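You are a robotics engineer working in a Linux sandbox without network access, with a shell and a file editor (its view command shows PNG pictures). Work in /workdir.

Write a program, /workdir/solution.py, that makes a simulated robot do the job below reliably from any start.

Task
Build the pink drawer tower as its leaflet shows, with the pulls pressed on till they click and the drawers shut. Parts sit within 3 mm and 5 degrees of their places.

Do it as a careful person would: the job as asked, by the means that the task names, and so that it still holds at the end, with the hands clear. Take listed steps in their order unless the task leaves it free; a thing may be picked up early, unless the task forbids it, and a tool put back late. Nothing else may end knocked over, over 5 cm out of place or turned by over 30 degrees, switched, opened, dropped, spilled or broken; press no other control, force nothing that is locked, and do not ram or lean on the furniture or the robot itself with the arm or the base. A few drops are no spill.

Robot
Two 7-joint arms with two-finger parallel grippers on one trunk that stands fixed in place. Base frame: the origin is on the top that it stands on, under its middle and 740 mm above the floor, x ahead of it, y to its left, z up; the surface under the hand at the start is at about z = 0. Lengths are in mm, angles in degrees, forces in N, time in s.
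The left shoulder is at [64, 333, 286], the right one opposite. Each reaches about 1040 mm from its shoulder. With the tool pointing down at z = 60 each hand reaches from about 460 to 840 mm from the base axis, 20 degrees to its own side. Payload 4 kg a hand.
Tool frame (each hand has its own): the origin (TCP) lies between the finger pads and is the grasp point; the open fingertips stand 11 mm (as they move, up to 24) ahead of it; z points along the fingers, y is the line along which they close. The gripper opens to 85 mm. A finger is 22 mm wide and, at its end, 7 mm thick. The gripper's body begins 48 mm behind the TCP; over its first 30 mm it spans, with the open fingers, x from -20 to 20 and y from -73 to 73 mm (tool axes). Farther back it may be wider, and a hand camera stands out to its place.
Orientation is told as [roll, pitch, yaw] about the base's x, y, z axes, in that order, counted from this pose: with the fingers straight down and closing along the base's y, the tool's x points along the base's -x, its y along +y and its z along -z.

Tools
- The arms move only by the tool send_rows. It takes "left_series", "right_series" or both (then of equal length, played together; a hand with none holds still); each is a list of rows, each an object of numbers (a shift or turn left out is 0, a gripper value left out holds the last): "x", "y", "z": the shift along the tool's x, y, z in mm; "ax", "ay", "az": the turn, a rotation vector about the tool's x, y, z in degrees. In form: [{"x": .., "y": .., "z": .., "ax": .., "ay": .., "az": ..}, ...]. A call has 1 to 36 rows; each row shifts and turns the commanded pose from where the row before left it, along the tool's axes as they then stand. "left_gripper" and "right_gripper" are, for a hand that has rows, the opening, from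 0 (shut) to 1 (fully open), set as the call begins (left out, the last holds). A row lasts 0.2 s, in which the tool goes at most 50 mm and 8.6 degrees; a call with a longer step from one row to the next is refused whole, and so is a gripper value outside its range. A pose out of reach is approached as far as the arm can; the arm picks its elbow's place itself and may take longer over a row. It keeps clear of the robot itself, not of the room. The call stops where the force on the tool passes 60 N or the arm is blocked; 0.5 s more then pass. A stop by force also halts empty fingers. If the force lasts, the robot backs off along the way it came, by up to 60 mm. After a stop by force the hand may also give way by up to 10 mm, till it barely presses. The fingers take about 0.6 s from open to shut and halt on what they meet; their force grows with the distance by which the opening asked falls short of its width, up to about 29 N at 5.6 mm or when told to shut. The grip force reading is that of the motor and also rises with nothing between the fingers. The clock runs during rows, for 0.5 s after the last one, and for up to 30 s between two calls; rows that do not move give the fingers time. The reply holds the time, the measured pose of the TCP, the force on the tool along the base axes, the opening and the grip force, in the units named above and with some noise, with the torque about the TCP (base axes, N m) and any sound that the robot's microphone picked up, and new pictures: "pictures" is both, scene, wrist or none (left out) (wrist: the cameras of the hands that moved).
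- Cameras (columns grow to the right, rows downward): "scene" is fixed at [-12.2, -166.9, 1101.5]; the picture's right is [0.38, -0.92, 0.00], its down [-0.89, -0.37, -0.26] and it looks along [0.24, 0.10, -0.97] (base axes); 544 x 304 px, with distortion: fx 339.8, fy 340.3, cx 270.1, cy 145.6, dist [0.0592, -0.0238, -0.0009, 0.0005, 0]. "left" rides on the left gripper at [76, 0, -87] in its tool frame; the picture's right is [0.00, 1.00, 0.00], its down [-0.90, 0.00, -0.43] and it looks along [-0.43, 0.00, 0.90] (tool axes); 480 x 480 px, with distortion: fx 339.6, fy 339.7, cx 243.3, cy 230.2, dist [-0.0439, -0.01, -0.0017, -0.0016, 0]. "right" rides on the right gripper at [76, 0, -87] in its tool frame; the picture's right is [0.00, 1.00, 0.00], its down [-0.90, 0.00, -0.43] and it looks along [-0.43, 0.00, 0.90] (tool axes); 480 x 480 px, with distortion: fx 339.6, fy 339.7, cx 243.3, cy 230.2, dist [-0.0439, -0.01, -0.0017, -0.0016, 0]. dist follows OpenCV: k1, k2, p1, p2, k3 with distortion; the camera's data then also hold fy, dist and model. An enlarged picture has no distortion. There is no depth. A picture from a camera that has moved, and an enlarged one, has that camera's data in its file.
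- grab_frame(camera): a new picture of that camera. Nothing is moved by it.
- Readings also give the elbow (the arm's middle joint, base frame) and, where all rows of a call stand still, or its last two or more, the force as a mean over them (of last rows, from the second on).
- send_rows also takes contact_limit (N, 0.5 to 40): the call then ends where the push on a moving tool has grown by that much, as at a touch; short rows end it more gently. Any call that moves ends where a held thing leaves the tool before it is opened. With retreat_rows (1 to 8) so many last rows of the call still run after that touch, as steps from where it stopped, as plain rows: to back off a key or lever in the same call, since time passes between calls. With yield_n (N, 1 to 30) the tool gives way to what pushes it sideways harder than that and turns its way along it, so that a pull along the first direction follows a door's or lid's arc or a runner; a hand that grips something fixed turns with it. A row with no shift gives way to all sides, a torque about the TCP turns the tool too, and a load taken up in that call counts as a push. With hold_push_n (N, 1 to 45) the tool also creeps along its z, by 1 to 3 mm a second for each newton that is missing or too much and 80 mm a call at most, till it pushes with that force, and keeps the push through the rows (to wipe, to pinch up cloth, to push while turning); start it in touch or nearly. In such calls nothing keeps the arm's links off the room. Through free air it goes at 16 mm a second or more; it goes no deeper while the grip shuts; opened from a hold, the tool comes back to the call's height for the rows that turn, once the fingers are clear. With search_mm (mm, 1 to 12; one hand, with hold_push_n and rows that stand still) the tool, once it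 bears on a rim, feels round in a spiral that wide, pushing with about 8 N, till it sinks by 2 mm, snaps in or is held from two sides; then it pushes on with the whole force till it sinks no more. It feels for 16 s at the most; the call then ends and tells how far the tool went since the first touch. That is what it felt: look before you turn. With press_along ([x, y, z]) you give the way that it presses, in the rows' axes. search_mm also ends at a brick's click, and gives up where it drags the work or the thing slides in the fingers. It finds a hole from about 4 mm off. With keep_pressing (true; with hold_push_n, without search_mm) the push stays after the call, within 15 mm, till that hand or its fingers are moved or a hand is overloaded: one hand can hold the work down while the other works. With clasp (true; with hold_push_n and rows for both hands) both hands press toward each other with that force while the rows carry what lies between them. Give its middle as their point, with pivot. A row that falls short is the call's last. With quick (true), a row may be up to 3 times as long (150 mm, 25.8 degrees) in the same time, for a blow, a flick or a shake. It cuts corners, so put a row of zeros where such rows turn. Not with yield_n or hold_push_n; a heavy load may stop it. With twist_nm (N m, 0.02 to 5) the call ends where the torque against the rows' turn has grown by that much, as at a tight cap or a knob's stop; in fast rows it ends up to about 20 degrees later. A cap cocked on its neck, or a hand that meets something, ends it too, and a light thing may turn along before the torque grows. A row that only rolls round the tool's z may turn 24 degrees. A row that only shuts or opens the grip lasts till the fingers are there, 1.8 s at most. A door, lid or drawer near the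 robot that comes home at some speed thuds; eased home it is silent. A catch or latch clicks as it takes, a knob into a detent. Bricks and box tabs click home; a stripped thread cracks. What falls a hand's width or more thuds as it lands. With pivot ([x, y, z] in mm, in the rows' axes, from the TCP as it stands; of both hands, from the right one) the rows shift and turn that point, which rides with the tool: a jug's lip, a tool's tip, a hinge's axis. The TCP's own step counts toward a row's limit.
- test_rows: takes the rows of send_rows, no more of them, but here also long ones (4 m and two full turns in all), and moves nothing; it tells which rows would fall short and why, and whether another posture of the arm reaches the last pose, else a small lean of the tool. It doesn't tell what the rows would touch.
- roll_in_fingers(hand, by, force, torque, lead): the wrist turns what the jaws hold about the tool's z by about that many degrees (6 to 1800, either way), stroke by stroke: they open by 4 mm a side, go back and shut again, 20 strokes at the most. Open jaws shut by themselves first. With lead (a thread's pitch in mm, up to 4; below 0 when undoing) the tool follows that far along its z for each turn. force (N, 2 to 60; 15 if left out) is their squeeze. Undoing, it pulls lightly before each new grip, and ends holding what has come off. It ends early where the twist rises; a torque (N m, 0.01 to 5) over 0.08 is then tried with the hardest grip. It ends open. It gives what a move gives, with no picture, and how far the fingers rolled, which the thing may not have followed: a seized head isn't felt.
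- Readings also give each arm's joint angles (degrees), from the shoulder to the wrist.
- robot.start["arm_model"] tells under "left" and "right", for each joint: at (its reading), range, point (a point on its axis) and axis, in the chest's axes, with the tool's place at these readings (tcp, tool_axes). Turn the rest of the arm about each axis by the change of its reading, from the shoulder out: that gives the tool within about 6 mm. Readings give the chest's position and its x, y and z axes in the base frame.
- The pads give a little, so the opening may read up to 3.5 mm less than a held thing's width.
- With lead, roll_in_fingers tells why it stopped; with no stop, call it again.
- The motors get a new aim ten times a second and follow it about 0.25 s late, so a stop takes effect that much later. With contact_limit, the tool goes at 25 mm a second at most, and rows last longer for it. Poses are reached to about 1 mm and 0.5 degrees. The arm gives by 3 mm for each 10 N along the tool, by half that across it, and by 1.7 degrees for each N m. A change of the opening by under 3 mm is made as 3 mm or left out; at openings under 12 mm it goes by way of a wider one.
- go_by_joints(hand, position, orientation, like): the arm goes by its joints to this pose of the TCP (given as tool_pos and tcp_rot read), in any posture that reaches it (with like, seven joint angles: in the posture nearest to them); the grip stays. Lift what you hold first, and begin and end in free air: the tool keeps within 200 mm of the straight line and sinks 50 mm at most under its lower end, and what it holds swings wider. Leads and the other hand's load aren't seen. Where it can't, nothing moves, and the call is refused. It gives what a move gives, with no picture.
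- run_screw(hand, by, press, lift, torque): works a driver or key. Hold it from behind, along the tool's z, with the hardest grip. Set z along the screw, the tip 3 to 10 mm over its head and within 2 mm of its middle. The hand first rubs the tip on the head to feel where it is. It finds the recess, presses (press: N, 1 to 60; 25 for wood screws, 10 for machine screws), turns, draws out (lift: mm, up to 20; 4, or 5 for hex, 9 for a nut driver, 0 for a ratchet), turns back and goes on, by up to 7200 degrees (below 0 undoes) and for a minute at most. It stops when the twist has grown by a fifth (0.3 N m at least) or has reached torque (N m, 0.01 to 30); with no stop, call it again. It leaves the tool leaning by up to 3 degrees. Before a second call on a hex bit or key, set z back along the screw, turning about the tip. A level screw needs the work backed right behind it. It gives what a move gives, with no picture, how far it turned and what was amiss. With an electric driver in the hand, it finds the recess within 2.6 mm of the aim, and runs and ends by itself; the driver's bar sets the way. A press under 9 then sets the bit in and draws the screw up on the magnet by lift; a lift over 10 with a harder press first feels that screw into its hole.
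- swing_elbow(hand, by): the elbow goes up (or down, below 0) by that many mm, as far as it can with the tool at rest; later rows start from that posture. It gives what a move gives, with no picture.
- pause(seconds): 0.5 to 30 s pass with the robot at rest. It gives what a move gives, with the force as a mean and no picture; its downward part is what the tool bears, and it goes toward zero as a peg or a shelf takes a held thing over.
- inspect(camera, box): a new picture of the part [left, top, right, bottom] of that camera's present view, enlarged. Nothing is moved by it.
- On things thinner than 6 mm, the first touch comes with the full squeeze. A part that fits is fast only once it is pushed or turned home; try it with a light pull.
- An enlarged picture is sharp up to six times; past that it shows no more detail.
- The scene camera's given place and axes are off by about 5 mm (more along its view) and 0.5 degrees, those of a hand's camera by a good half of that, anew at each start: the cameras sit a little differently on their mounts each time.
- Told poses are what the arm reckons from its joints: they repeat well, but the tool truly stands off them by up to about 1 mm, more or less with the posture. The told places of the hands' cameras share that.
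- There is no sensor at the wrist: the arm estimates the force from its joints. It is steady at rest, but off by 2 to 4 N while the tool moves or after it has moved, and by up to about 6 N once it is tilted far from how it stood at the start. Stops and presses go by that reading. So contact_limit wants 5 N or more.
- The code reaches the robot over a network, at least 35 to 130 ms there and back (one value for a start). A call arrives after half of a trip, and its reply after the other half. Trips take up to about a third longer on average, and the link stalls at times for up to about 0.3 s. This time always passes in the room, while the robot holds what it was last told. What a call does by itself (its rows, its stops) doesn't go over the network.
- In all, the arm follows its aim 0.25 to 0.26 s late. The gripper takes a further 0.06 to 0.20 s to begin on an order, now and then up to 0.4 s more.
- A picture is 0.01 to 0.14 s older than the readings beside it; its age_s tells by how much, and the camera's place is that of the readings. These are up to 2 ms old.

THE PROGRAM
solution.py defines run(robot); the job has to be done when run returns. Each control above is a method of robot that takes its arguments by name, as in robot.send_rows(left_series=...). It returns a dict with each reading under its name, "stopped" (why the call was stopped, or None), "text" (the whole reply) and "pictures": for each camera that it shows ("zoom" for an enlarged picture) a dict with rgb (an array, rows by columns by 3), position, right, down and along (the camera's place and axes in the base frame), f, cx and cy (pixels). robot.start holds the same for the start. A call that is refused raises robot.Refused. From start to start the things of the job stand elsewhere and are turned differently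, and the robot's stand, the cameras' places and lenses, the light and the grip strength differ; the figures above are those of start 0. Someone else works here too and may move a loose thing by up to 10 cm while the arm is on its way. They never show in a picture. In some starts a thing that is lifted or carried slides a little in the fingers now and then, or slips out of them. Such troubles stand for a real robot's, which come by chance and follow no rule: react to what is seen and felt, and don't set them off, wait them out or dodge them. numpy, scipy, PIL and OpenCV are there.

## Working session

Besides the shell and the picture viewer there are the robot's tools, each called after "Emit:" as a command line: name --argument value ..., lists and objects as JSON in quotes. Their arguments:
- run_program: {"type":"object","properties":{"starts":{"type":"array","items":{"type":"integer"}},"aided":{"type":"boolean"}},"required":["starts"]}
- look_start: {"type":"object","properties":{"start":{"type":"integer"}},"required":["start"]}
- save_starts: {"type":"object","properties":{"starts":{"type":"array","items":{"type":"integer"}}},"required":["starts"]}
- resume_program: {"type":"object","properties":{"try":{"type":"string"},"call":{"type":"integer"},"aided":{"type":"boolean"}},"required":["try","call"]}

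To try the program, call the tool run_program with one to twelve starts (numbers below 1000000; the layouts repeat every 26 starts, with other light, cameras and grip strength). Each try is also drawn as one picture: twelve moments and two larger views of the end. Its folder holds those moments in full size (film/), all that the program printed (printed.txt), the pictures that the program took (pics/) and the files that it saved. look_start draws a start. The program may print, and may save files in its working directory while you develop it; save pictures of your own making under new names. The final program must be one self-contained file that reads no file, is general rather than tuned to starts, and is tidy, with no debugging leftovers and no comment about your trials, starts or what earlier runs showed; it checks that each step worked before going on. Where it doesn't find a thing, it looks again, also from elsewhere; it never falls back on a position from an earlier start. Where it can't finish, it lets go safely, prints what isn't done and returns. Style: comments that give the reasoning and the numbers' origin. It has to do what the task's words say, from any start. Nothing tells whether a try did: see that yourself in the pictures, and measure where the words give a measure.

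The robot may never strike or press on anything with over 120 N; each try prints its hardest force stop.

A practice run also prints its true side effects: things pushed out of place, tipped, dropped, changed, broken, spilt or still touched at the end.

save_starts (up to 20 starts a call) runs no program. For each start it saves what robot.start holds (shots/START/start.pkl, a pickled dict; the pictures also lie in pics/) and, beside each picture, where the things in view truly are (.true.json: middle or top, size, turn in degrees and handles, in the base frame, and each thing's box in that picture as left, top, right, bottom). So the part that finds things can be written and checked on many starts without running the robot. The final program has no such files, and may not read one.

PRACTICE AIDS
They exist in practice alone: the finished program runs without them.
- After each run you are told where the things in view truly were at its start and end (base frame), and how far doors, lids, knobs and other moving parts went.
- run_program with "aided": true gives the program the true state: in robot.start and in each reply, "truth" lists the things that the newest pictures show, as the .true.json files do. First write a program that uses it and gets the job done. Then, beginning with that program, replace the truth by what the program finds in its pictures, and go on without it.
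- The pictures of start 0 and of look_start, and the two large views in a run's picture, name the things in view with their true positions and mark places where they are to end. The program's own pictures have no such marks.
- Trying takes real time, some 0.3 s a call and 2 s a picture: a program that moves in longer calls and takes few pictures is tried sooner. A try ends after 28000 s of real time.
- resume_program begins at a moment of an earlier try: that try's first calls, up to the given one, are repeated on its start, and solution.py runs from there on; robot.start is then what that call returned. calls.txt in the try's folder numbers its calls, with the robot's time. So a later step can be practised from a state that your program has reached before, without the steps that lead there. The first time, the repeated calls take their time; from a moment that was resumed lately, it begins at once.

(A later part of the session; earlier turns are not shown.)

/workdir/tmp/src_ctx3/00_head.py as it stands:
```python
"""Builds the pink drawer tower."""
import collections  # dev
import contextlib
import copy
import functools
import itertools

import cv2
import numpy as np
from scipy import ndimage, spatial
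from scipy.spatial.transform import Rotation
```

```bash
cd /workdir && ls && wc -l src/*.py && cat build.sh
```

```text
build.sh
data.py
dev.py
e1.py
e2.py
e3.py
e4.py
ed.py
explib.py
f001_tower0.jpg
lg
log.txt
mont.py
pics
runs
shots
sm
solution.py
src
start0
t1.py
t10.py
t11.py
t12.py
t13.py
t14.py
t15.py
t16.py
t17.py
t18.py
t19.py
t2.py
t20.py
t21.py
t22.py
t23.py
t3.py
t4.py
t5.py
t6.py
t7.py
t8.py
t9.py
tmp
    13 src/00_head.py
    98 src/10_frames.py
   233 src/20_shapes.py
   355 src/30_vision.py
   310 src/40_robot.py
   249 src/45_find.py
   154 src/50_world.py
   200 src/55_grips.py
   161 src/60_travel.py
   125 src/65_survey.py
   263 src/66_track.py
   139 src/70_hands.py
   182 src/80_job.py
   111 src/90_dev.py
  2593 total
#!/bin/bash
# ./build.sh [stop_at [run_dir checkpoint]]   |   ./build.sh final
cd /workdir
if [ "$1" = final ]; then cat src/[0-8]*.py | grep -v '# dev$' > solution.py; exit; fi
cat src/*.py > solution.py
python3 - "$@" <<'P' >> solution.py
import sys, pickle, zlib, base64, glob
a = sys.argv[1:]
print(f'\nSTOP_AT = {a[0] if a else 99}'); import os; print('DROPS =', os.environ.get('DROPS', '{}'))
if len(a) > 1:
    d = glob.glob(f'runs/{a[1]}*')[0]
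    start = pickle.loads(zlib.decompress(open(d + '/start.z', 'rb').read())); state = pickle.load(open(f'{d}/ck{int(a[2]):02d}.pkl', 'rb'))
    print(f'STATE = "{base64.b64encode(zlib.compress(pickle.dumps((start, state)))).decode()}"')
    print('resume', d, 'call', state['n'], file=sys.stderr)
else:
    print('STATE = None')
P
python3 -c "import solution"
```

```bash
cd /workdir && cat src/00_head.py src/10_frames.py src/20_shapes.py
```

```text
"""Builds the pink drawer tower."""
import collections  # dev
import contextlib
import copy
import dataclasses
import functools
import itertools

import cv2
import numpy as np
from scipy import ndimage, spatial
from scipy.spatial.transform import Rotation


# ------------------------------------------------------------------ frames
# Poses are 4 x 4 matrices in the base frame; lengths in mm, angles in degrees.

X, Y, Z = np.eye(3)
DOWN = np.diag([-1.0, 1.0, -1.0, 1.0])  # the tool at roll = pitch = yaw = 0


def shift(x=0.0, y=0.0, z=0.0):
    T = np.eye(4)
    T[:3, 3] = x, y, z
    return T


def turn(axis, degrees=1.0):
    T = np.eye(4)
    T[:3, :3] = Rotation.from_rotvec(np.asarray(axis, float) * degrees, degrees=True).as_matrix()
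    return T


def flat(x, y, z=0.0, yaw=0.0):
    """The pose of something that stands level."""
    return shift(x, y, z) @ turn(Z, yaw)


def inv(T):
    out = np.eye(4)
    out[:3, :3] = T[:3, :3].T
    out[:3, 3] = -T[:3, :3].T @ T[:3, 3]
    return out


def apply(T, points):
    return np.asarray(points, float) @ T[:3, :3].T + T[:3, 3]


def rotvec(T):
    return Rotation.from_matrix(T[:3, :3]).as_rotvec(degrees=True)


def nudge(six):
    """A small motion from a shift and a rotation vector."""
    return shift(*six[:3]) @ turn(six[3:])


def six_of(T):
    return np.r_[T[:3, 3], rotvec(T)]


def tidy(T):
    """The same pose without the rounding errors of a long product."""
    return nudge(six_of(T))


def yaw_of(T):
    return np.degrees(np.arctan2(T[1, 0] - T[0, 1], T[0, 0] + T[1, 1]))


def tilt_of(T):
    return np.degrees(np.arccos(np.clip(T[2, 2], -1, 1)))


def wrap(degrees, period=360.0):
    return (degrees + period / 2) % period - period / 2


def norm(v):
    return np.sqrt(dot(v, v))


def unit(v):
    v = np.asarray(v, float)
    return v / np.maximum(norm(v), 1e-9)[..., None]


def dot(a, b):
    return np.einsum('...k,...k->...', a, b)


def skin(boxes, spacing):
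    """Points on the faces of boxes."""
    out = []
    for low, high in boxes:
        ticks = [np.linspace(a, b, int(np.ceil((b - a) / spacing)) + 1) for a, b in zip(low, high)]
        grid = np.stack(np.meshgrid(*ticks), -1).reshape(-1, 3)
        out.append(grid[((grid == low) | (grid == high)).any(1)])
    return np.vstack(out)


def box_distance(points, boxes):
    """From each point to the nearest of the boxes; below zero inside."""
    out = abs(points[:, None] - boxes.mean(1)) - (boxes[:, 1] - boxes[:, 0]) / 2
    return (norm(np.maximum(out, 0)) + np.minimum(out.max(-1), 0)).min(1)


def corners(boxes):
    """The eight corners of each box."""
    return np.where(np.array(list(itertools.product((0, 1), repeat=3)), bool), boxes[:, 1:], boxes[:, :1])

# ------------------------------------------------------------------ the kit
# Each part has its origin under its middle, x across the tower and y towards its back.
# The sizes were measured on enlarged pictures of the parts.

PEG_X, PEG_Y = 45.0, 50.0
D = dict(base_t=9.0, plate_r=4.0, peg_r=3.0, base_peg=7.0, stop_w=35.8, stop_y=53.0, shelf_t=8.0, win_x=24.5, win_y0=-36.5, win_y1=32.5,
         hole_r=3.3, wall_h=34.0, tray_x=32.7, tray_y0=-44.0, tray_y1=-12.0, well_y=22.0, well_r=22.1, top_floor=5.0,
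         dr_x=38.0, dr_y=54.0, dr_r=3.6, dr_t=2.8, lug_x=9.0, lug_y=-65.0, lug_z0=0.0, lug_z1=14.0, lug_hole=-60.0, lug_r=2.6,
         bevel=0.5, dr_bevel=0.85, wall_bevel=0.5,
         pull_x=13.0, pull_back=5.5, pull_front=-15.5, pull_h=10.5, pull_r=8.1, stem_r=2.5, stem=8.5, pull_bevel=0.75,
         cup_r=21.0, cup_h=48.0, cup_t=2.5)


def circle(x, y, r, n=24):
    a = np.arange(n) * 2 * np.pi / n
    return np.c_[x + r * np.cos(a), y + r * np.sin(a)]


def oblong(x0, x1, y0, y1, radii=(0, 0, 0, 0)):
    """Counter-clockwise outline from the corner (x1, y1) on, each corner with its own radius."""
    out = []
    for k, ((sx, sy), r) in enumerate(zip(((1, 1), (-1, 1), (-1, -1), (1, -1)), np.broadcast_to(radii, 4))):
        a = np.radians(90 * k + np.linspace(0, 90, 7 if r else 1))
        out.append(np.c_[(x1 if sx > 0 else x0) - sx * r + r * np.cos(a), (y1 if sy > 0 else y0) - sy * r + r * np.sin(a)])
    return np.vstack(out)


class Shape:
    """A part as points on its edges, which are looked for in pictures, and as boxes,
    which hide edges and which the gripper has to clear."""

    def __init__(self, colour, spacing=2.5):
        self.colour, self.spacing = colour, spacing
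        self.boxes = np.zeros((0, 2, 3))
        self.edges = np.zeros((0, 15))  # point, tangent, the two faces' normals, bevel, smooth, length

    def bounds(self):
        return np.array([self.boxes[:, 0].min(0), self.boxes[:, 1].max(0)])

    def hull(self):
        """The outermost points in 150 directions; their mean is the point that shows in the middle of every outline."""
        directions = unit(np.random.default_rng(0).normal(size=(75, 3)))
        return self.edges[(self.edges[:, :3] @ np.r_[directions, -directions].T).argmax(0), :3]

    @property
    def middle(self):
        return self.bounds.mean(0)

    @property
    def radius(self):
        return norm(self.bounds[1] - self.bounds[0]) / 2

    def box(self, x0, x1, y0, y1, z0, z1):
        self.boxes = np.r_[self.boxes, [np.sort([[x0, y0, z0], [x1, y1, z1]], axis=0)]]

    def edge(self, a, b, n1, n2, bevel=0.0, smooth=False):
        a, b = np.asarray(a, float), np.asarray(b, float)
        n = max(1, int(round(norm(b - a) / self.spacing)))
        points = a + (np.arange(n)[:, None] + 0.5) / n * (b - a)
        rest = np.r_[unit(b - a), unit(n1), unit(n2), bevel, smooth, norm(b - a) / n]
        self.edges = np.r_[self.edges, np.c_[points, np.tile(rest, (n, 1))]]

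    @staticmethod
    def _sides(outline, hollow):
        ends = np.roll(outline, -1, axis=0)
        normals = unit(np.c_[ends[:, 1] - outline[:, 1], outline[:, 0] - ends[:, 0], np.zeros(len(ends))])
        return ends, -normals if hollow else normals

    def rim(self, outline, z, bevel=0.0, hollow=False, slopes=(90, 0)):
        """A level edge between two faces whose normals rise by `slopes` degrees."""
        ends, normals = self._sides(outline, hollow)
        for a, b, n in zip(outline, ends, normals):
            n1, n2 = (n * np.cos(s) + Z * np.sin(s) for s in np.radians(slopes))
            self.edge((*a, z), (*b, z), n1, n2, bevel)

    def flanks(self, outline, z0, z1, bevel=0.0):
        """Upright edges; those of a round flank show only as its outline."""
        _, normals = self._sides(outline, False)
        for a, n1, n2 in zip(outline, np.roll(normals, 1, axis=0), normals):
            smooth = n1 @ n2 > 0.7
            self.edge((*a, z0), (*a, z1), n1, n2, 0.0 if smooth else bevel, smooth)

    def prism(self, outline, z0, z1, bevel=0.0, foot=True):
        self.rim(outline, z1, bevel)
        self.flanks(outline, z0, z1, bevel)
        if foot:
            self.rim(outline, z0, bevel, slopes=(-90, 0))

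    def slab(self, x0, x1, y0, y1, z0, z1, r):
        """Boxes that fill an oblong with round corners."""
        self.box(x0 + r, x1 - r, y0, y1, z0, z1)
        self.box(x0, x1, y0 + r, y1 - r, z0, z1)

    def peg(self, x, y, z0, z1):
        r = D['peg_r']
        self.rim(circle(x, y, r - 1, 10), z1, slopes=(90, 45))
        self.rim(circle(x, y, r, 12), z1 - 1.5, slopes=(45, 0))
        self.flanks(circle(x, y, r, 24), z0, z1 - 1.5)
        self.box(x - 0.8 * r, x + 0.8 * r, y - 0.8 * r, y + 0.8 * r, z0, z1 - 0.5)

    def hole(self, x, y, z, r):
        self.rim(circle(x, y, r, 14), z - 1, hollow=True, slopes=(45, 0))
        self.rim(circle(x, y, r + 1, 14), z, hollow=True, slopes=(90, 45))

    def stop(self, z):
        w, y = D['stop_w'], D['stop_y']
        self.prism(oblong(-w, w, y, 56), z, z + 9, 0.3, foot=False)
        self.box(-w, w, y, 56, z, z + 9)


CORNERS = [(sx * PEG_X, sy * PEG_Y) for sx in (-1, 1) for sy in (-1, 1)]


def make_base():
    s, t = Shape('pink'), D['base_t']
    s.prism(oblong(-51, 51, -56, 56, D['plate_r']), 0, t, D['bevel'])
    s.slab(-51, 51, -56, 56, 0, t, 3)
    s.stop(t)
    for x, y in CORNERS:
        s.peg(x, y, t, t + D['base_peg'])
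    return s


def make_shelf():
    s, t, wx, y0, y1 = Shape('pink'), D['shelf_t'], D['win_x'], D['win_y0'], D['win_y1']
    s.prism(oblong(-51, 51, -56, 56, D['plate_r']), 0, t, D['bevel'])
    s.rim(oblong(-wx, wx, y0, y1), t, hollow=True)
    s.rim(oblong(-wx, wx, y0, y1), 0, hollow=True, slopes=(-90, 0))
    for k in (-1, 1):
        s.box(k * wx, k * 51, -53, 53, 0, t)
    s.box(-48, 48, -56, y0, 0, t)
    s.box(-48, 48, y1, 56, 0, t)
    s.stop(t)
    for x, y in CORNERS:
        s.hole(x, y, t, D['hole_r'])
    return s


def make_top():
    s = Shape('pink')
    tx, y0, y1 = D['tray_x'], D['tray_y0'], D['tray_y1']
    s.prism(oblong(-51, 51, -56, 56, D['plate_r']), 0, 16, D['bevel'])
    s.rim(oblong(-tx, tx, y0, y1), 16, hollow=True)
    s.rim(circle(0, D['well_y'], D['well_r'], 48), 16, hollow=True)
    s.slab(-51, 51, -56, 56, 0, D['top_floor'], 3)
    s.box(-48, 48, -56, y0, 0, 16)
    s.box(-48, 48, y1, D['well_y'] - D['well_r'], 0, 16)
    s.box(-48, 48, D['well_y'] + D['well_r'], 56, 0, 16)
    for k in (-1, 1):
        s.box(k * tx, k * 51, -53, 53, 0, 16)
        s.box(k * D['well_r'], k * tx, y1, 53, 0, 16)
    for x, y in CORNERS:
        s.hole(x, y, 16, D['hole_r'])
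    return s


def make_wall():
    s, h = Shape('pink'), D['wall_h']
    s.prism(oblong(-6, 6, -56, 56), 0, h, D['wall_bevel'])
    s.box(-6, 6, -56, 56, 0, h)
    for k in (-1, 1):
        s.peg(0, k * PEG_Y, h, 49)
        s.edge((-6, k * 44, h), (6, k * 44, h), Z, Z + 0.1 * Y)
    return s


def make_drawer():
    s = Shape('white')
    x, y, t = D['dr_x'], D['dr_y'], D['dr_t']
    s.prism(oblong(-x, x, -y, y, D['dr_r']), 0, 30, D['dr_bevel'])
    s.rim(oblong(t - x, x - t, t - y, y - t, D['dr_r'] - t), 30, 0.3, hollow=True)
    s.slab(-x, x, -y, y, 0, 4, 2)
    for k in (-1, 1):
        s.box(k * x, k * (x - t), 2 - y, y - 2, 0, 30)
        s.box(2 - x, x - 2, k * y, k * (y - t), 0, 30)
    s.prism(oblong(-D['lug_x'], D['lug_x'], D['lug_y'], 1 - y), D['lug_z0'], D['lug_z1'], 0.5)
    s.box(-D['lug_x'], D['lug_x'], D['lug_y'], -y, D['lug_z0'], D['lug_z1'])
    s.hole(0, D['lug_hole'], D['lug_z1'], D['lug_r'])
    return s


def make_divider():
    s = Shape('yellow')
    s.prism(oblong(-34.5, 34.5, -1.3, 1.3), 0.7, 25, 0.2)
    s.box(-34.5, 34.5, -1.3, 1.3, 0, 25)
    return s


def make_pull():
    """The origin is where the stem leaves the underside."""
    s, x, r = Shape('teal', 1.0), D['pull_x'], D['pull_r']
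    s.prism(oblong(-x, x, D['pull_front'], D['pull_back'], (0, 0, r, r)), 0, D['pull_h'], D['pull_bevel'])
    s.box(-x, x, D['pull_front'] + r / 2, D['pull_back'], 0, D['pull_h'])
    s.box(r / 2 - x, x - r / 2, D['pull_front'] + 0.6, D['pull_back'], 0, D['pull_h'])
    s.flanks(circle(0, 0, D['stem_r']), 0.7 - D['stem'], 0)
    s.rim(circle(0, 0, D['stem_r'], 12), 0.5 - D['stem'], 0.5, slopes=(-90, 0))
    s.box(-1.7, 1.7, -1.7, 1.7, -D['stem'], 0)
    return s


def make_cup():
    s, r, h = Shape('teal'), D['cup_r'], D['cup_h']
    s.prism(circle(0, 0, r, 48), 0, h, 0.5)
    s.rim(circle(0, 0, r - D['cup_t'], 48), h, 0.5, hollow=True)
    for a in np.radians((20, 45, 70)):
        s.box(-r * np.cos(a), r * np.cos(a), -r * np.sin(a), r * np.sin(a), 0, h - 1)
    return s


def make_board():
    """The dividers' wooden board; the origin lies under the middle one of its three slots."""
    s = Shape('board')
    s.prism(oblong(-40, 100, -66, 66, 4), 0, 12, 0.5)
    s.box(-40, 100, -66, 66, 0, 12)
    return s


def make_rack():
    """The stretch of the wooden peg board on which one wall stands."""
    s = Shape('board')
    s.prism(oblong(-25, 25, -63, 63), 0, 8)
    s.box(-25, 25, -63, 63, 0, 8)
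    for k in (-1, 1):
        s.peg(0, k * PEG_Y, 8, 15.5)
    return s


SHAPES = dict(board=make_board(), rack=make_rack(), base=make_base(), wall=make_wall(), drawer=make_drawer(), pull=make_pull(),
              divider=make_divider(), shelf=make_shelf(), top=make_top(), cup=make_cup())
```

```bash
cd /workdir && cat src/30_vision.py
```

```text
# ------------------------------------------------------------------ pictures

COLOURS = ['pink', 'white', 'yellow', 'teal', 'board']
WOOD = np.array([0.18, -0.27], np.float32)  # the table's log(red / green) and log(blue / green) in neutral light


def ramp(value, low, high):
    return np.clip((value - low) / (high - low), 0, 1)


def disc(radius):
    return cv2.getStructuringElement(cv2.MORPH_ELLIPSE, (2 * int(round(radius)) + 1,) * 2)


def fill(image, points, value):
    cv2.fillConvexPoly(image, cv2.convexHull(np.int32(16 * points)), float(value), shift=4)


def sample(image, uv):
    """Bilinear values of an image at an array of (column, row) places."""
    flat_uv = np.ascontiguousarray(uv, np.float32).reshape(-1, 2)
    count = len(flat_uv)
    grid = np.resize(flat_uv, (count // 1024 + 1, 1024, 2))
    values = cv2.remap(image, grid, None, cv2.INTER_LINEAR, borderMode=cv2.BORDER_REPLICATE)
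    return values.reshape(-1, *image.shape[2:])[:count].reshape(uv.shape[:-1] + image.shape[2:])


class Picture:
    """A picture with its camera; `blinds` are (pose, boxes) of the robot's parts that stand in the view."""

    def __init__(self, data, mount=np.eye(4), blinds=()):
        self.told = np.eye(4)
        axes = np.c_[data['right'], data['down'], data['along']]
        self.told[:3, :3], self.told[:3, 3] = Rotation.from_matrix(axes).as_matrix(), data['position']
        self.mount, self.blinds = mount, list(blinds)
        self.f = np.array([data['f'], data.get('fy', data['f'])])
        self.centre = np.array([data['cx'], data['cy']])
        self.dist = np.asarray(data.get('dist', np.zeros(5)), float)
        self.rgb = np.asarray(data['rgb'])
        self.size = np.array(self.rgb.shape[1::-1])
        self._cache = {}

    @property
    def pose(self):
        return self.told @ self.mount

    def pixel(self, local):
        """Pixels of points given in the camera's own frame."""
        xy = local[..., :2] / np.maximum(local[..., 2:], 1e-3)
        xy = np.clip(xy, -1.5, 1.5)  # the lens model folds back far outside the view
        x, y = xy[..., 0], xy[..., 1]
        k1, k2, p1, p2, k3 = self.dist
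        r2 = x * x + y * y
        radial = 1 + r2 * (k1 + r2 * (k2 + r2 * k3))
        xy = np.stack([x * radial + 2 * p1 * x * y + p2 * (r2 + 2 * x * x),
                       y * radial + p1 * (r2 + 2 * y * y) + 2 * p2 * x * y], -1)
        return xy * self.f + self.centre

    def project(self, points):
        return self.pixel(apply(inv(self.pose), points))

    def within(self, uv, margin=0.0):
        return np.all((uv >= margin) & (uv <= self.size - 1 - margin), axis=-1)

    def ray(self, uv):
        K = np.array([[self.f[0], 0, self.centre[0]], [0, self.f[1], self.centre[1]], [0, 0, 1]])
        xy = cv2.undistortPoints(np.reshape(uv, (-1, 1, 2)).astype(float), K, self.dist).reshape(np.shape(uv))
        return unit(np.concatenate([xy, np.ones(xy.shape[:-1] + (1,))], -1) @ self.pose[:3, :3].T)

    def on_level(self, uv, z):
        ray, eye = self.ray(uv), self.pose[:3, 3]
        return eye + ray * ((z - eye[2]) / np.minimum(ray[..., 2:], -1e-3))

    def _kept(self, key, make):
        if key not in self._cache:
            self._cache[key] = make()
        return self._cache[key]

    def logs(self):
        """Logarithms of the colours: shade and exposure then only add a constant."""
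        return self._kept('logs', lambda: np.log(cv2.GaussianBlur(self.rgb.astype(np.float32), (0, 0), 0.8) + 6))

    def channels(self):
        """Brightness and two colour differences, in which edges are measured."""
        mix = np.array([[0.33, 0.33, 0.33], [0.5, -1.0, 0.5], [0.7, 0.0, -0.7]], np.float32)
        return self._kept('channels', lambda: self.logs() @ mix.T)

    def tints(self):
        """Redness and blueness, counted from the table's, which takes out the camera's colour cast."""
        def make():
            r, g, b = np.moveaxis(self.logs(), -1, 0)
            tints, wood = np.stack([r - g, b - g], -1), WOOD
            for reach in (0.16, 0.1):
                table = tints[::4, ::4][(norm(tints[::4, ::4] - wood) < reach) & (g[::4, ::4] > 3.3)]
                if len(table) > 500:
                    wood = np.median(table, axis=0)
            return np.moveaxis(tints - wood, -1, 0)
        return self._kept('tints', make)

    def colour(self, name):
        """How surely each pixel has a colour, from 0 to 1. Counted from the table, white lies at (-0.19, 0.26),
        pink at (0.25, 0.3), or (0.3, 0) where the table lights it, teal beyond (-0.5, 0.2) and yellow beyond (0, -0.45)."""
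        def make():
            red, blue = self.tints()
            if name == 'pink':
                return ramp(blue + 0.8 * red, 0.13, 0.25) * ramp(red, -0.12, -0.02)
            if name == 'teal':
                return ramp(red, -0.35, -0.55) * ramp(blue, -0.05, 0.08)
            if name == 'yellow':
                return cv2.dilate(ramp(blue, -0.17, -0.32) * ramp(red, 0.35, 0.22), disc(1))  # glare pales a divider's narrow top
            if name == 'white':
                return ramp(blue, 0.09, 0.18) * ramp(red, 0.0, -0.1) * ramp(red, -0.45, -0.3)
            if name == 'board':
                return ramp(blue, 0.09, 0.05) * ramp(abs(red), 0.2, 0.12)
            return ramp(abs(blue), 0.13, 0.07) * ramp(abs(red + 0.3 * blue), 0.08, 0.04)
        return self._kept(name, lambda: make().astype(np.float32))

    def open_view(self):
        """1 where no part of the robot stands in the view."""
        def make():
            mask, back = np.ones(self.rgb.shape[:2], np.uint8), inv(self.pose)
            for pose, boxes in self.blinds:
                for box in boxes:
                    local = apply(back @ pose, skin([box], 40))
                    local = local[local[:, 2] > 0.3 * norm(local)]
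                    if len(local) > 2:
                        cv2.fillConvexPoly(mask, cv2.convexHull(np.int32(self.pixel(local))), 0)
            return cv2.erode(mask, np.ones((13, 13), np.uint8), borderValue=1).astype(np.float32)
        return self._kept('open', make)

    def shows(self, points, margin=2.0):
        """The pixels of points, and which of them are in plain view."""
        local = apply(inv(self.pose), points)
        uv = self.pixel(local)
        return uv, self.within(uv, margin) & (local[..., 2] > 0) & (sample(self.open_view(), uv) > 0.5)

    def ground(self, level, corner, cells, cell):
        """The pixels of a level grid (rows along y), and a weight that is 1 for a view straight down and 0 for none.
        Only every fourth cell is worked out; those between follow smoothly."""
        coarse = -(-np.asarray(cells) // 4)
        ticks = [corner[k] + cell * (4 * np.arange(coarse[k]) + 1.5) for k in (0, 1)]
        grid = np.stack(np.meshgrid(*ticks, [level]), -1)[:, :, 0]
        local = apply(inv(self.pose), grid)
        steep = np.maximum(unit(self.pose[:3, 3] - grid)[..., 2], 0) ** 8 * (local[..., 2] > 0.5 * norm(local))
        uv, steep = (cv2.resize(np.float32(a), None, fx=4, fy=4)[:cells[1], :cells[0]] for a in (self.pixel(local), steep))
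        return uv, steep * cv2.remap(self.open_view(), uv, None, cv2.INTER_NEAREST)

    def edge_maps(self, blur):
        """For 8 directions: how near each pixel is to an edge that runs across that direction."""
        def make():
            c = self.channels()
            gx, gy = (cv2.Sobel(c, cv2.CV_32F, *d, scale=1 / 8) for d in ((1, 0), (0, 1)))
            xx, yy, xy = dot(gx, gx), dot(gy, gy), dot(gx, gy)
            across = 0.5 * np.arctan2(2 * xy, xx - yy)
            size = np.sqrt(xx + yy)
            strength = size / (size + 0.03) * (size >= 0.7 * cv2.dilate(size, np.ones((3, 3), np.uint8)))
            reach = cv2.getStructuringElement(cv2.MORPH_ELLIPSE, (2 * blur + 1,) * 2)
            return np.stack([cv2.GaussianBlur(cv2.dilate(strength * np.cos(across - a) ** 8, reach), (0, 0), 0.6 * blur)
                             for a in np.float32(np.arange(8) * np.pi / 8)])
        return self._kept(('edges', blur), make)


def hidden(points, eye, solids, grow=0.0):
    """Which points have one of the solids, (pose, boxes) each, between them and the eye."""
    out = np.zeros(len(points), bool)
    for pose, boxes in solids:
        back = inv(pose)
        start = np.float32(apply(back, points).T[:, None])
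        step = np.float32(apply(back, eye)[:, None, None]) - start + np.float32(1e-12)
        a, b = ((np.float32(side.T[..., None]) - start) / step for side in (boxes[:, 0] - grow, boxes[:, 1] + grow))
        enter, leave = np.minimum(a, b).max(0), np.maximum(a, b).min(0)
        out |= ((enter < leave) & (leave > 0) & (enter < 1)).any(0)
    return out


class Outline:
    """The edge points of a group of parts that one picture should show.
    `members` are (shape, pose within the group); `others` are solids that may hide them."""

    def __init__(self, members, pose, picture, others=()):
        self.picture = picture
        eye = picture.pose[:3, 3]
        own = [(pose @ place, shape.boxes) for shape, place in members]
        found = []
        for shape, place in members:
            e, T = shape.edges, pose @ place
            point, tangent, n1, n2 = apply(T, e[:, :3]), *(e[:, k:k + 3] @ T[:3, :3].T for k in (3, 6, 9))
            view = unit(eye - point)
            f1, f2 = dot(n1, view), dot(n2, view)
            contour = (f1 > 0) != (f2 > 0)
            # On a bevel the contour lies where the view grazes it, and a crease in its middle.
            out = unit(np.where(contour[:, None], n1 * abs(f2)[:, None] + n2 * abs(f1)[:, None], n1 + n2))
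            point = point + e[:, 12:13] * (out - (n1 + n2) / (1 + dot(n1, n2))[:, None])
            keep = contour | ((f1 > 0) & (e[:, 13] == 0))
            keep &= picture.within(picture.project(point), 3) & (abs(dot(tangent, view)) < 0.985)
            rows = np.c_[point, tangent, out, contour, e[:, 14] * norm(np.cross(tangent, view)),
                         np.full(len(e), COLOURS.index(shape.colour))]
            found.append(rows[keep])
        rows = np.vstack(found)
        rows = rows[~hidden(rows[:, :3] + 0.5 * rows[:, 6:9], eye, own, -0.1)]
        rows = rows[~hidden(rows[:, :3] + 0.8 * unit(eye - rows[:, :3]), eye, others, 0.2)]
        rows = rows[~hidden(rows[:, :3], eye, picture.blinds, 1.0)]
        world = rows[:, :3]
        self.points, self.contour, self.length = apply(inv(pose), world), rows[:, 9] > 0, rows[:, 10]
        self.colours = rows[:, 11].astype(int)
        self.uv = picture.project(world)
        along = unit(picture.project(world + 0.1 * rows[:, 3:6]) - self.uv)
        normal = np.c_[along[:, 1], -along[:, 0]]
        outward = dot(picture.project(world + 0.1 * rows[:, 6:9]) - self.uv, normal) >= 0
        self.normal = np.where(outward[:, None], normal, -normal)
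        self.scale = picture.f[0] / norm(world - eye)  # pixels to the mm
        # Edges that fall within two pixels of each other share one edge in the picture.
        gaps, reach = np.float32(self.uv[:, None] - self.uv), 2.5 * self.scale
        across, lengthwise = dot(gaps, np.float32(self.normal)), dot(gaps, np.float32(along))
        crowd = (np.exp(-0.125 * across ** 2) * np.maximum(1 - abs(lengthwise) / np.float32(reach), 0)).T @ self.length / 2.5
        self.weight = self.length * np.where(self.contour, 1.0, 0.6) / np.maximum(crowd, 1) ** 1.5
        # Errors of neighbouring points go together: 20 mm of edge count as one reading good to 0.15 mm or half a pixel.
        self.firmness = self.weight / 20 / (0.5 ** 2 + (0.15 * self.scale) ** 2)

    def colour_at(self, uv):
        """The colour map of each point's own part, at places shaped (..., points, 2)."""
        return sum((self.colours == k) * sample(self.picture.colour(COLOURS[k]), uv) for k in np.unique(self.colours))

    def flow(self, pose, axes):
        """Pixels that each point moves for each of the six small motions in the frame `axes`."""
        local = apply(inv(axes) @ pose, self.points)
        steps = [0 * local] + [e + 0 * local for e in np.eye(3)] + [local @ np.radians(np.cross(e, np.eye(3))) for e in np.eye(3)]
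        uv = self.picture.project(apply(axes, local + 0.01 * np.array(steps)))
        return np.moveaxis(uv[1:] - uv[0], 0, -1) / 0.01

    def gradient(self, pose, axes):
        """The same across each point's edge."""
        return np.einsum('nd,ndk->nk', self.normal, self.flow(pose, axes))

    def peaks(self, reach):
        """Offsets along each point's normal, and how much each looks like this edge."""
        steps = np.arange(-reach - 1, reach + 1.01, 0.5)
        uv = self.uv + steps[:, None, None] * self.normal
        side = np.c_[-self.normal[:, 1], self.normal[:, 0]]
        profile = sum(sample(self.picture.channels(), uv + k * side) for k in (-1.5, 0, 1.5)) / 3
        slope = norm(profile[2:] - profile[:-2])
        left, mid, right = slope[:-2], slope[1:-1], slope[2:]
        offset = steps[2:-2, None] + 0.25 * (left - right) / np.minimum(left - 2 * mid + right, -1e-6)
        uv = uv[2:-2]
        inner, outer = self.colour_at(uv - 2.5 * self.normal), self.colour_at(uv + 2.5 * self.normal)
        # A contour has the part's colour inside and counts more with another outside; a crease has it on both sides.
        # Light from the neighbours tints a part, so the wrong colour only weakens an edge.
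        fits = np.where(self.contour, inner * (1 - P['outer'] * outer), np.sqrt(inner * outer))
        strength = mid ** 2 / (mid ** 2 + P['s0'] ** 2) * (0.6 + 0.4 * mid / (mid + 0.1))
        return offset, np.where((mid > left) & (mid >= right), strength * (P['floor'] + (1 - P['floor']) * fits), 0.0), fits


P = dict(floor=0.5, outer=0.35, s0=0.02, region=0.25, sfloor=0.5, splain=0.3)


def sweep(members, pose, pictures, others, axes, spans, count):
    """The best few poses on a grid: `spans` gives (reach, step) for some of the six motions in the frame `axes`."""
    ticks = [np.arange(-int(r / s), int(r / s) + 1) * s for r, s in spans.values()]
    grid = np.array(list(itertools.product(*ticks)))
    score = np.zeros(len(grid))
    for picture in pictures:
        o = Outline(members, pose, picture, others)
        if len(o.uv) < 8:
            continue
        flow = o.flow(pose, axes)[:, :, list(spans)]
        J = np.einsum('nd,ndk->nk', o.normal, flow) * [s for _, s in spans.values()]
        pixels_a_step, say = np.median(abs(J).sum(1)), leverage(J, o.firmness, 0.1 * np.eye(len(spans)))
        weight = P['splain'] * o.weight + (1 - P['splain']) * say / say.sum() * o.weight.sum()
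        maps = picture.edge_maps(int(np.clip(round(0.4 * pixels_a_step), 1, 4)))
        bins = np.round(np.arctan2(o.normal[:, 1], o.normal[:, 0]) / (np.pi / 8)).astype(int) % 8
        aside = np.float32((0.7 * o.scale + 1.5)[:, None] * o.normal)
        for part in np.array_split(np.arange(len(grid)), len(grid) // 300 + 1):
            uv = np.float32(o.uv.ravel() + grid[part] @ flow.reshape(-1, len(spans)).T).reshape(len(part), -1, 2)
            col, row = (np.clip(np.int32(uv[..., k] + 0.5), 0, picture.size[k] - 1) for k in (0, 1))
            inner, outer, edge = o.colour_at(uv - aside), o.colour_at(uv + aside), maps[bins, row, col]
            score[part] += (edge * (P['sfloor'] + (1 - P['sfloor']) * inner)) @ weight + (inner - outer) @ (P['region'] * o.contour * weight)
    peaks = np.flatnonzero(score >= ndimage.maximum_filter(score.reshape([len(t) for t in ticks]), 3).ravel())
    steps = grid[peaks[np.argsort(-score[peaks])[:count]]] @ np.eye(6)[list(spans)]
    return [tidy(axes @ nudge(six) @ inv(axes) @ pose) for six in steps]


def pull_of_edges(o, width):
    """Each point's offset to its likeliest edge, the trust in it, and how well its colour fits."""
    offset, strength, colour = o.peaks(np.ceil(2.5 * width))
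    likely = strength * np.exp(-0.5 * (offset / width) ** 2)
    best = likely.argmax(0), np.arange(len(o.uv))
    return offset[best], likely[best], colour[best]


def leverage(J, weights, stiffness):
    """How much of a pose each edge point decides. The ends of a long thin part are short, but they alone fix it lengthwise."""
    return weights * dot(J @ np.linalg.inv(stiffness + J.T @ (J * weights[:, None])), J)


class Fit:
    """Moves a group of parts from the pose `start` till its edges lie on those of the pictures.
    `spread` is the doubt of `prior` in the six motions of the frame `axes`. Gives the pose, the length of edge
    that is `seen`, the share of it that was found (`match`), and a `merit` by which to compare fits."""

    WIDTHS = (3.0, 3.0, 2.0, 2.0, 1.4, 1.0, 1.0, 1.0)

    def __init__(self, members, prior, pictures, spread, others, axes, start):
        to_axes, self.pose = inv(prior) @ axes, start
        stiffness = np.diag(1 / np.square(spread))
        self.seen = self.match = self.merit = 0.0
        self.plain = self.colour = self.doubt = 0.0  # dev
        for width in self.WIDTHS:
            here = self.pose @ to_axes
            off, rows, self.pairs = six_of(inv(axes) @ here), [], []
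            for o in (Outline(members, self.pose, picture, others) for picture in pictures):
                if len(o.uv):
                    offset, trust, colour = pull_of_edges(o, width)
                    rows.append((o.gradient(self.pose, here), offset, trust, colour, o.weight, o.firmness))
                    self.pairs.append((o, o.uv + offset[:, None] * o.normal, trust * o.firmness))
            if not rows:
                return
            J, offset, trust, colour, weight, firmness = map(np.concatenate, zip(*rows))
            pulls = J.T * trust * firmness
            self.pose = tidy(here @ nudge(np.linalg.solve(stiffness + pulls @ J, pulls @ offset - stiffness @ off)) @ inv(to_axes))
        self.seen, say = weight.sum(), leverage(J, 0.5 * firmness, stiffness)
        share = P['plain'] * weight / self.seen + (1 - P['plain']) * say / say.sum()
        self.match = trust @ share * ramp(colour @ weight / self.seen, 0.05, 0.4)
        self.merit = self.seen * (self.match - 0.25) - P['pen'] * off @ stiffness @ off
        self.plain, self.colour = trust @ weight / self.seen, colour @ weight / self.seen  # dev
        self.doubt = np.sqrt(np.diag(np.linalg.inv(stiffness + pulls @ J)))  # dev


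P['pen'] = 2.0
P['plain'] = 0.3


def best_fit(members, prior, pictures, spread, others, axes, spans, count=3):
    """The best of the fits from a sweep's `count` best poses and, if more than one is asked for, from the prior itself."""
    starts = sweep(members, prior, pictures, others, axes, spans, count) + [prior] * (count > 1)
    fit = max((Fit(members, prior, pictures, spread, others, axes, start) for start in starts), key=lambda f: f.merit)
    fit.args = (members, prior, pictures, spread, others, axes, spans)  # dev
    return fit


def fit_mount(fits):
    """The camera's true place on its mount, and the pose of a plate on the table, from fits of that plate to one picture each,
    with the hand turned different ways. The mount is off by about 4 mm and 0.3 degrees."""
    mount, pose = fits[0].pairs[0][0].picture.mount, fits[0].pose
    stiffness = np.diag(1 / np.square([4, 4, 4, 0.3, 0.3, 0.3, 50, 50, 0.3, 0.1, 0.1, 20]))
    for _ in range(4):
        H, g = stiffness.copy(), -stiffness @ np.r_[six_of(mount), six_of(inv(flat(*pose[:2, 3], 0, yaw_of(pose))) @ pose)]
        for o, targets, w in (pair for fit in fits for pair in fit.pairs):
            o.picture.mount = mount
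            J = np.c_[-o.gradient(pose, o.picture.pose), o.gradient(pose, pose)]
            miss = dot(targets - o.picture.project(apply(pose, o.points)), o.normal)
            H, g = H + J.T @ (J * w[:, None]), g + J.T @ (w * miss)
        step = np.linalg.solve(H, g)
        mount, pose = mount @ nudge(step[:6]), pose @ nudge(step[6:])
    return mount, pose
```

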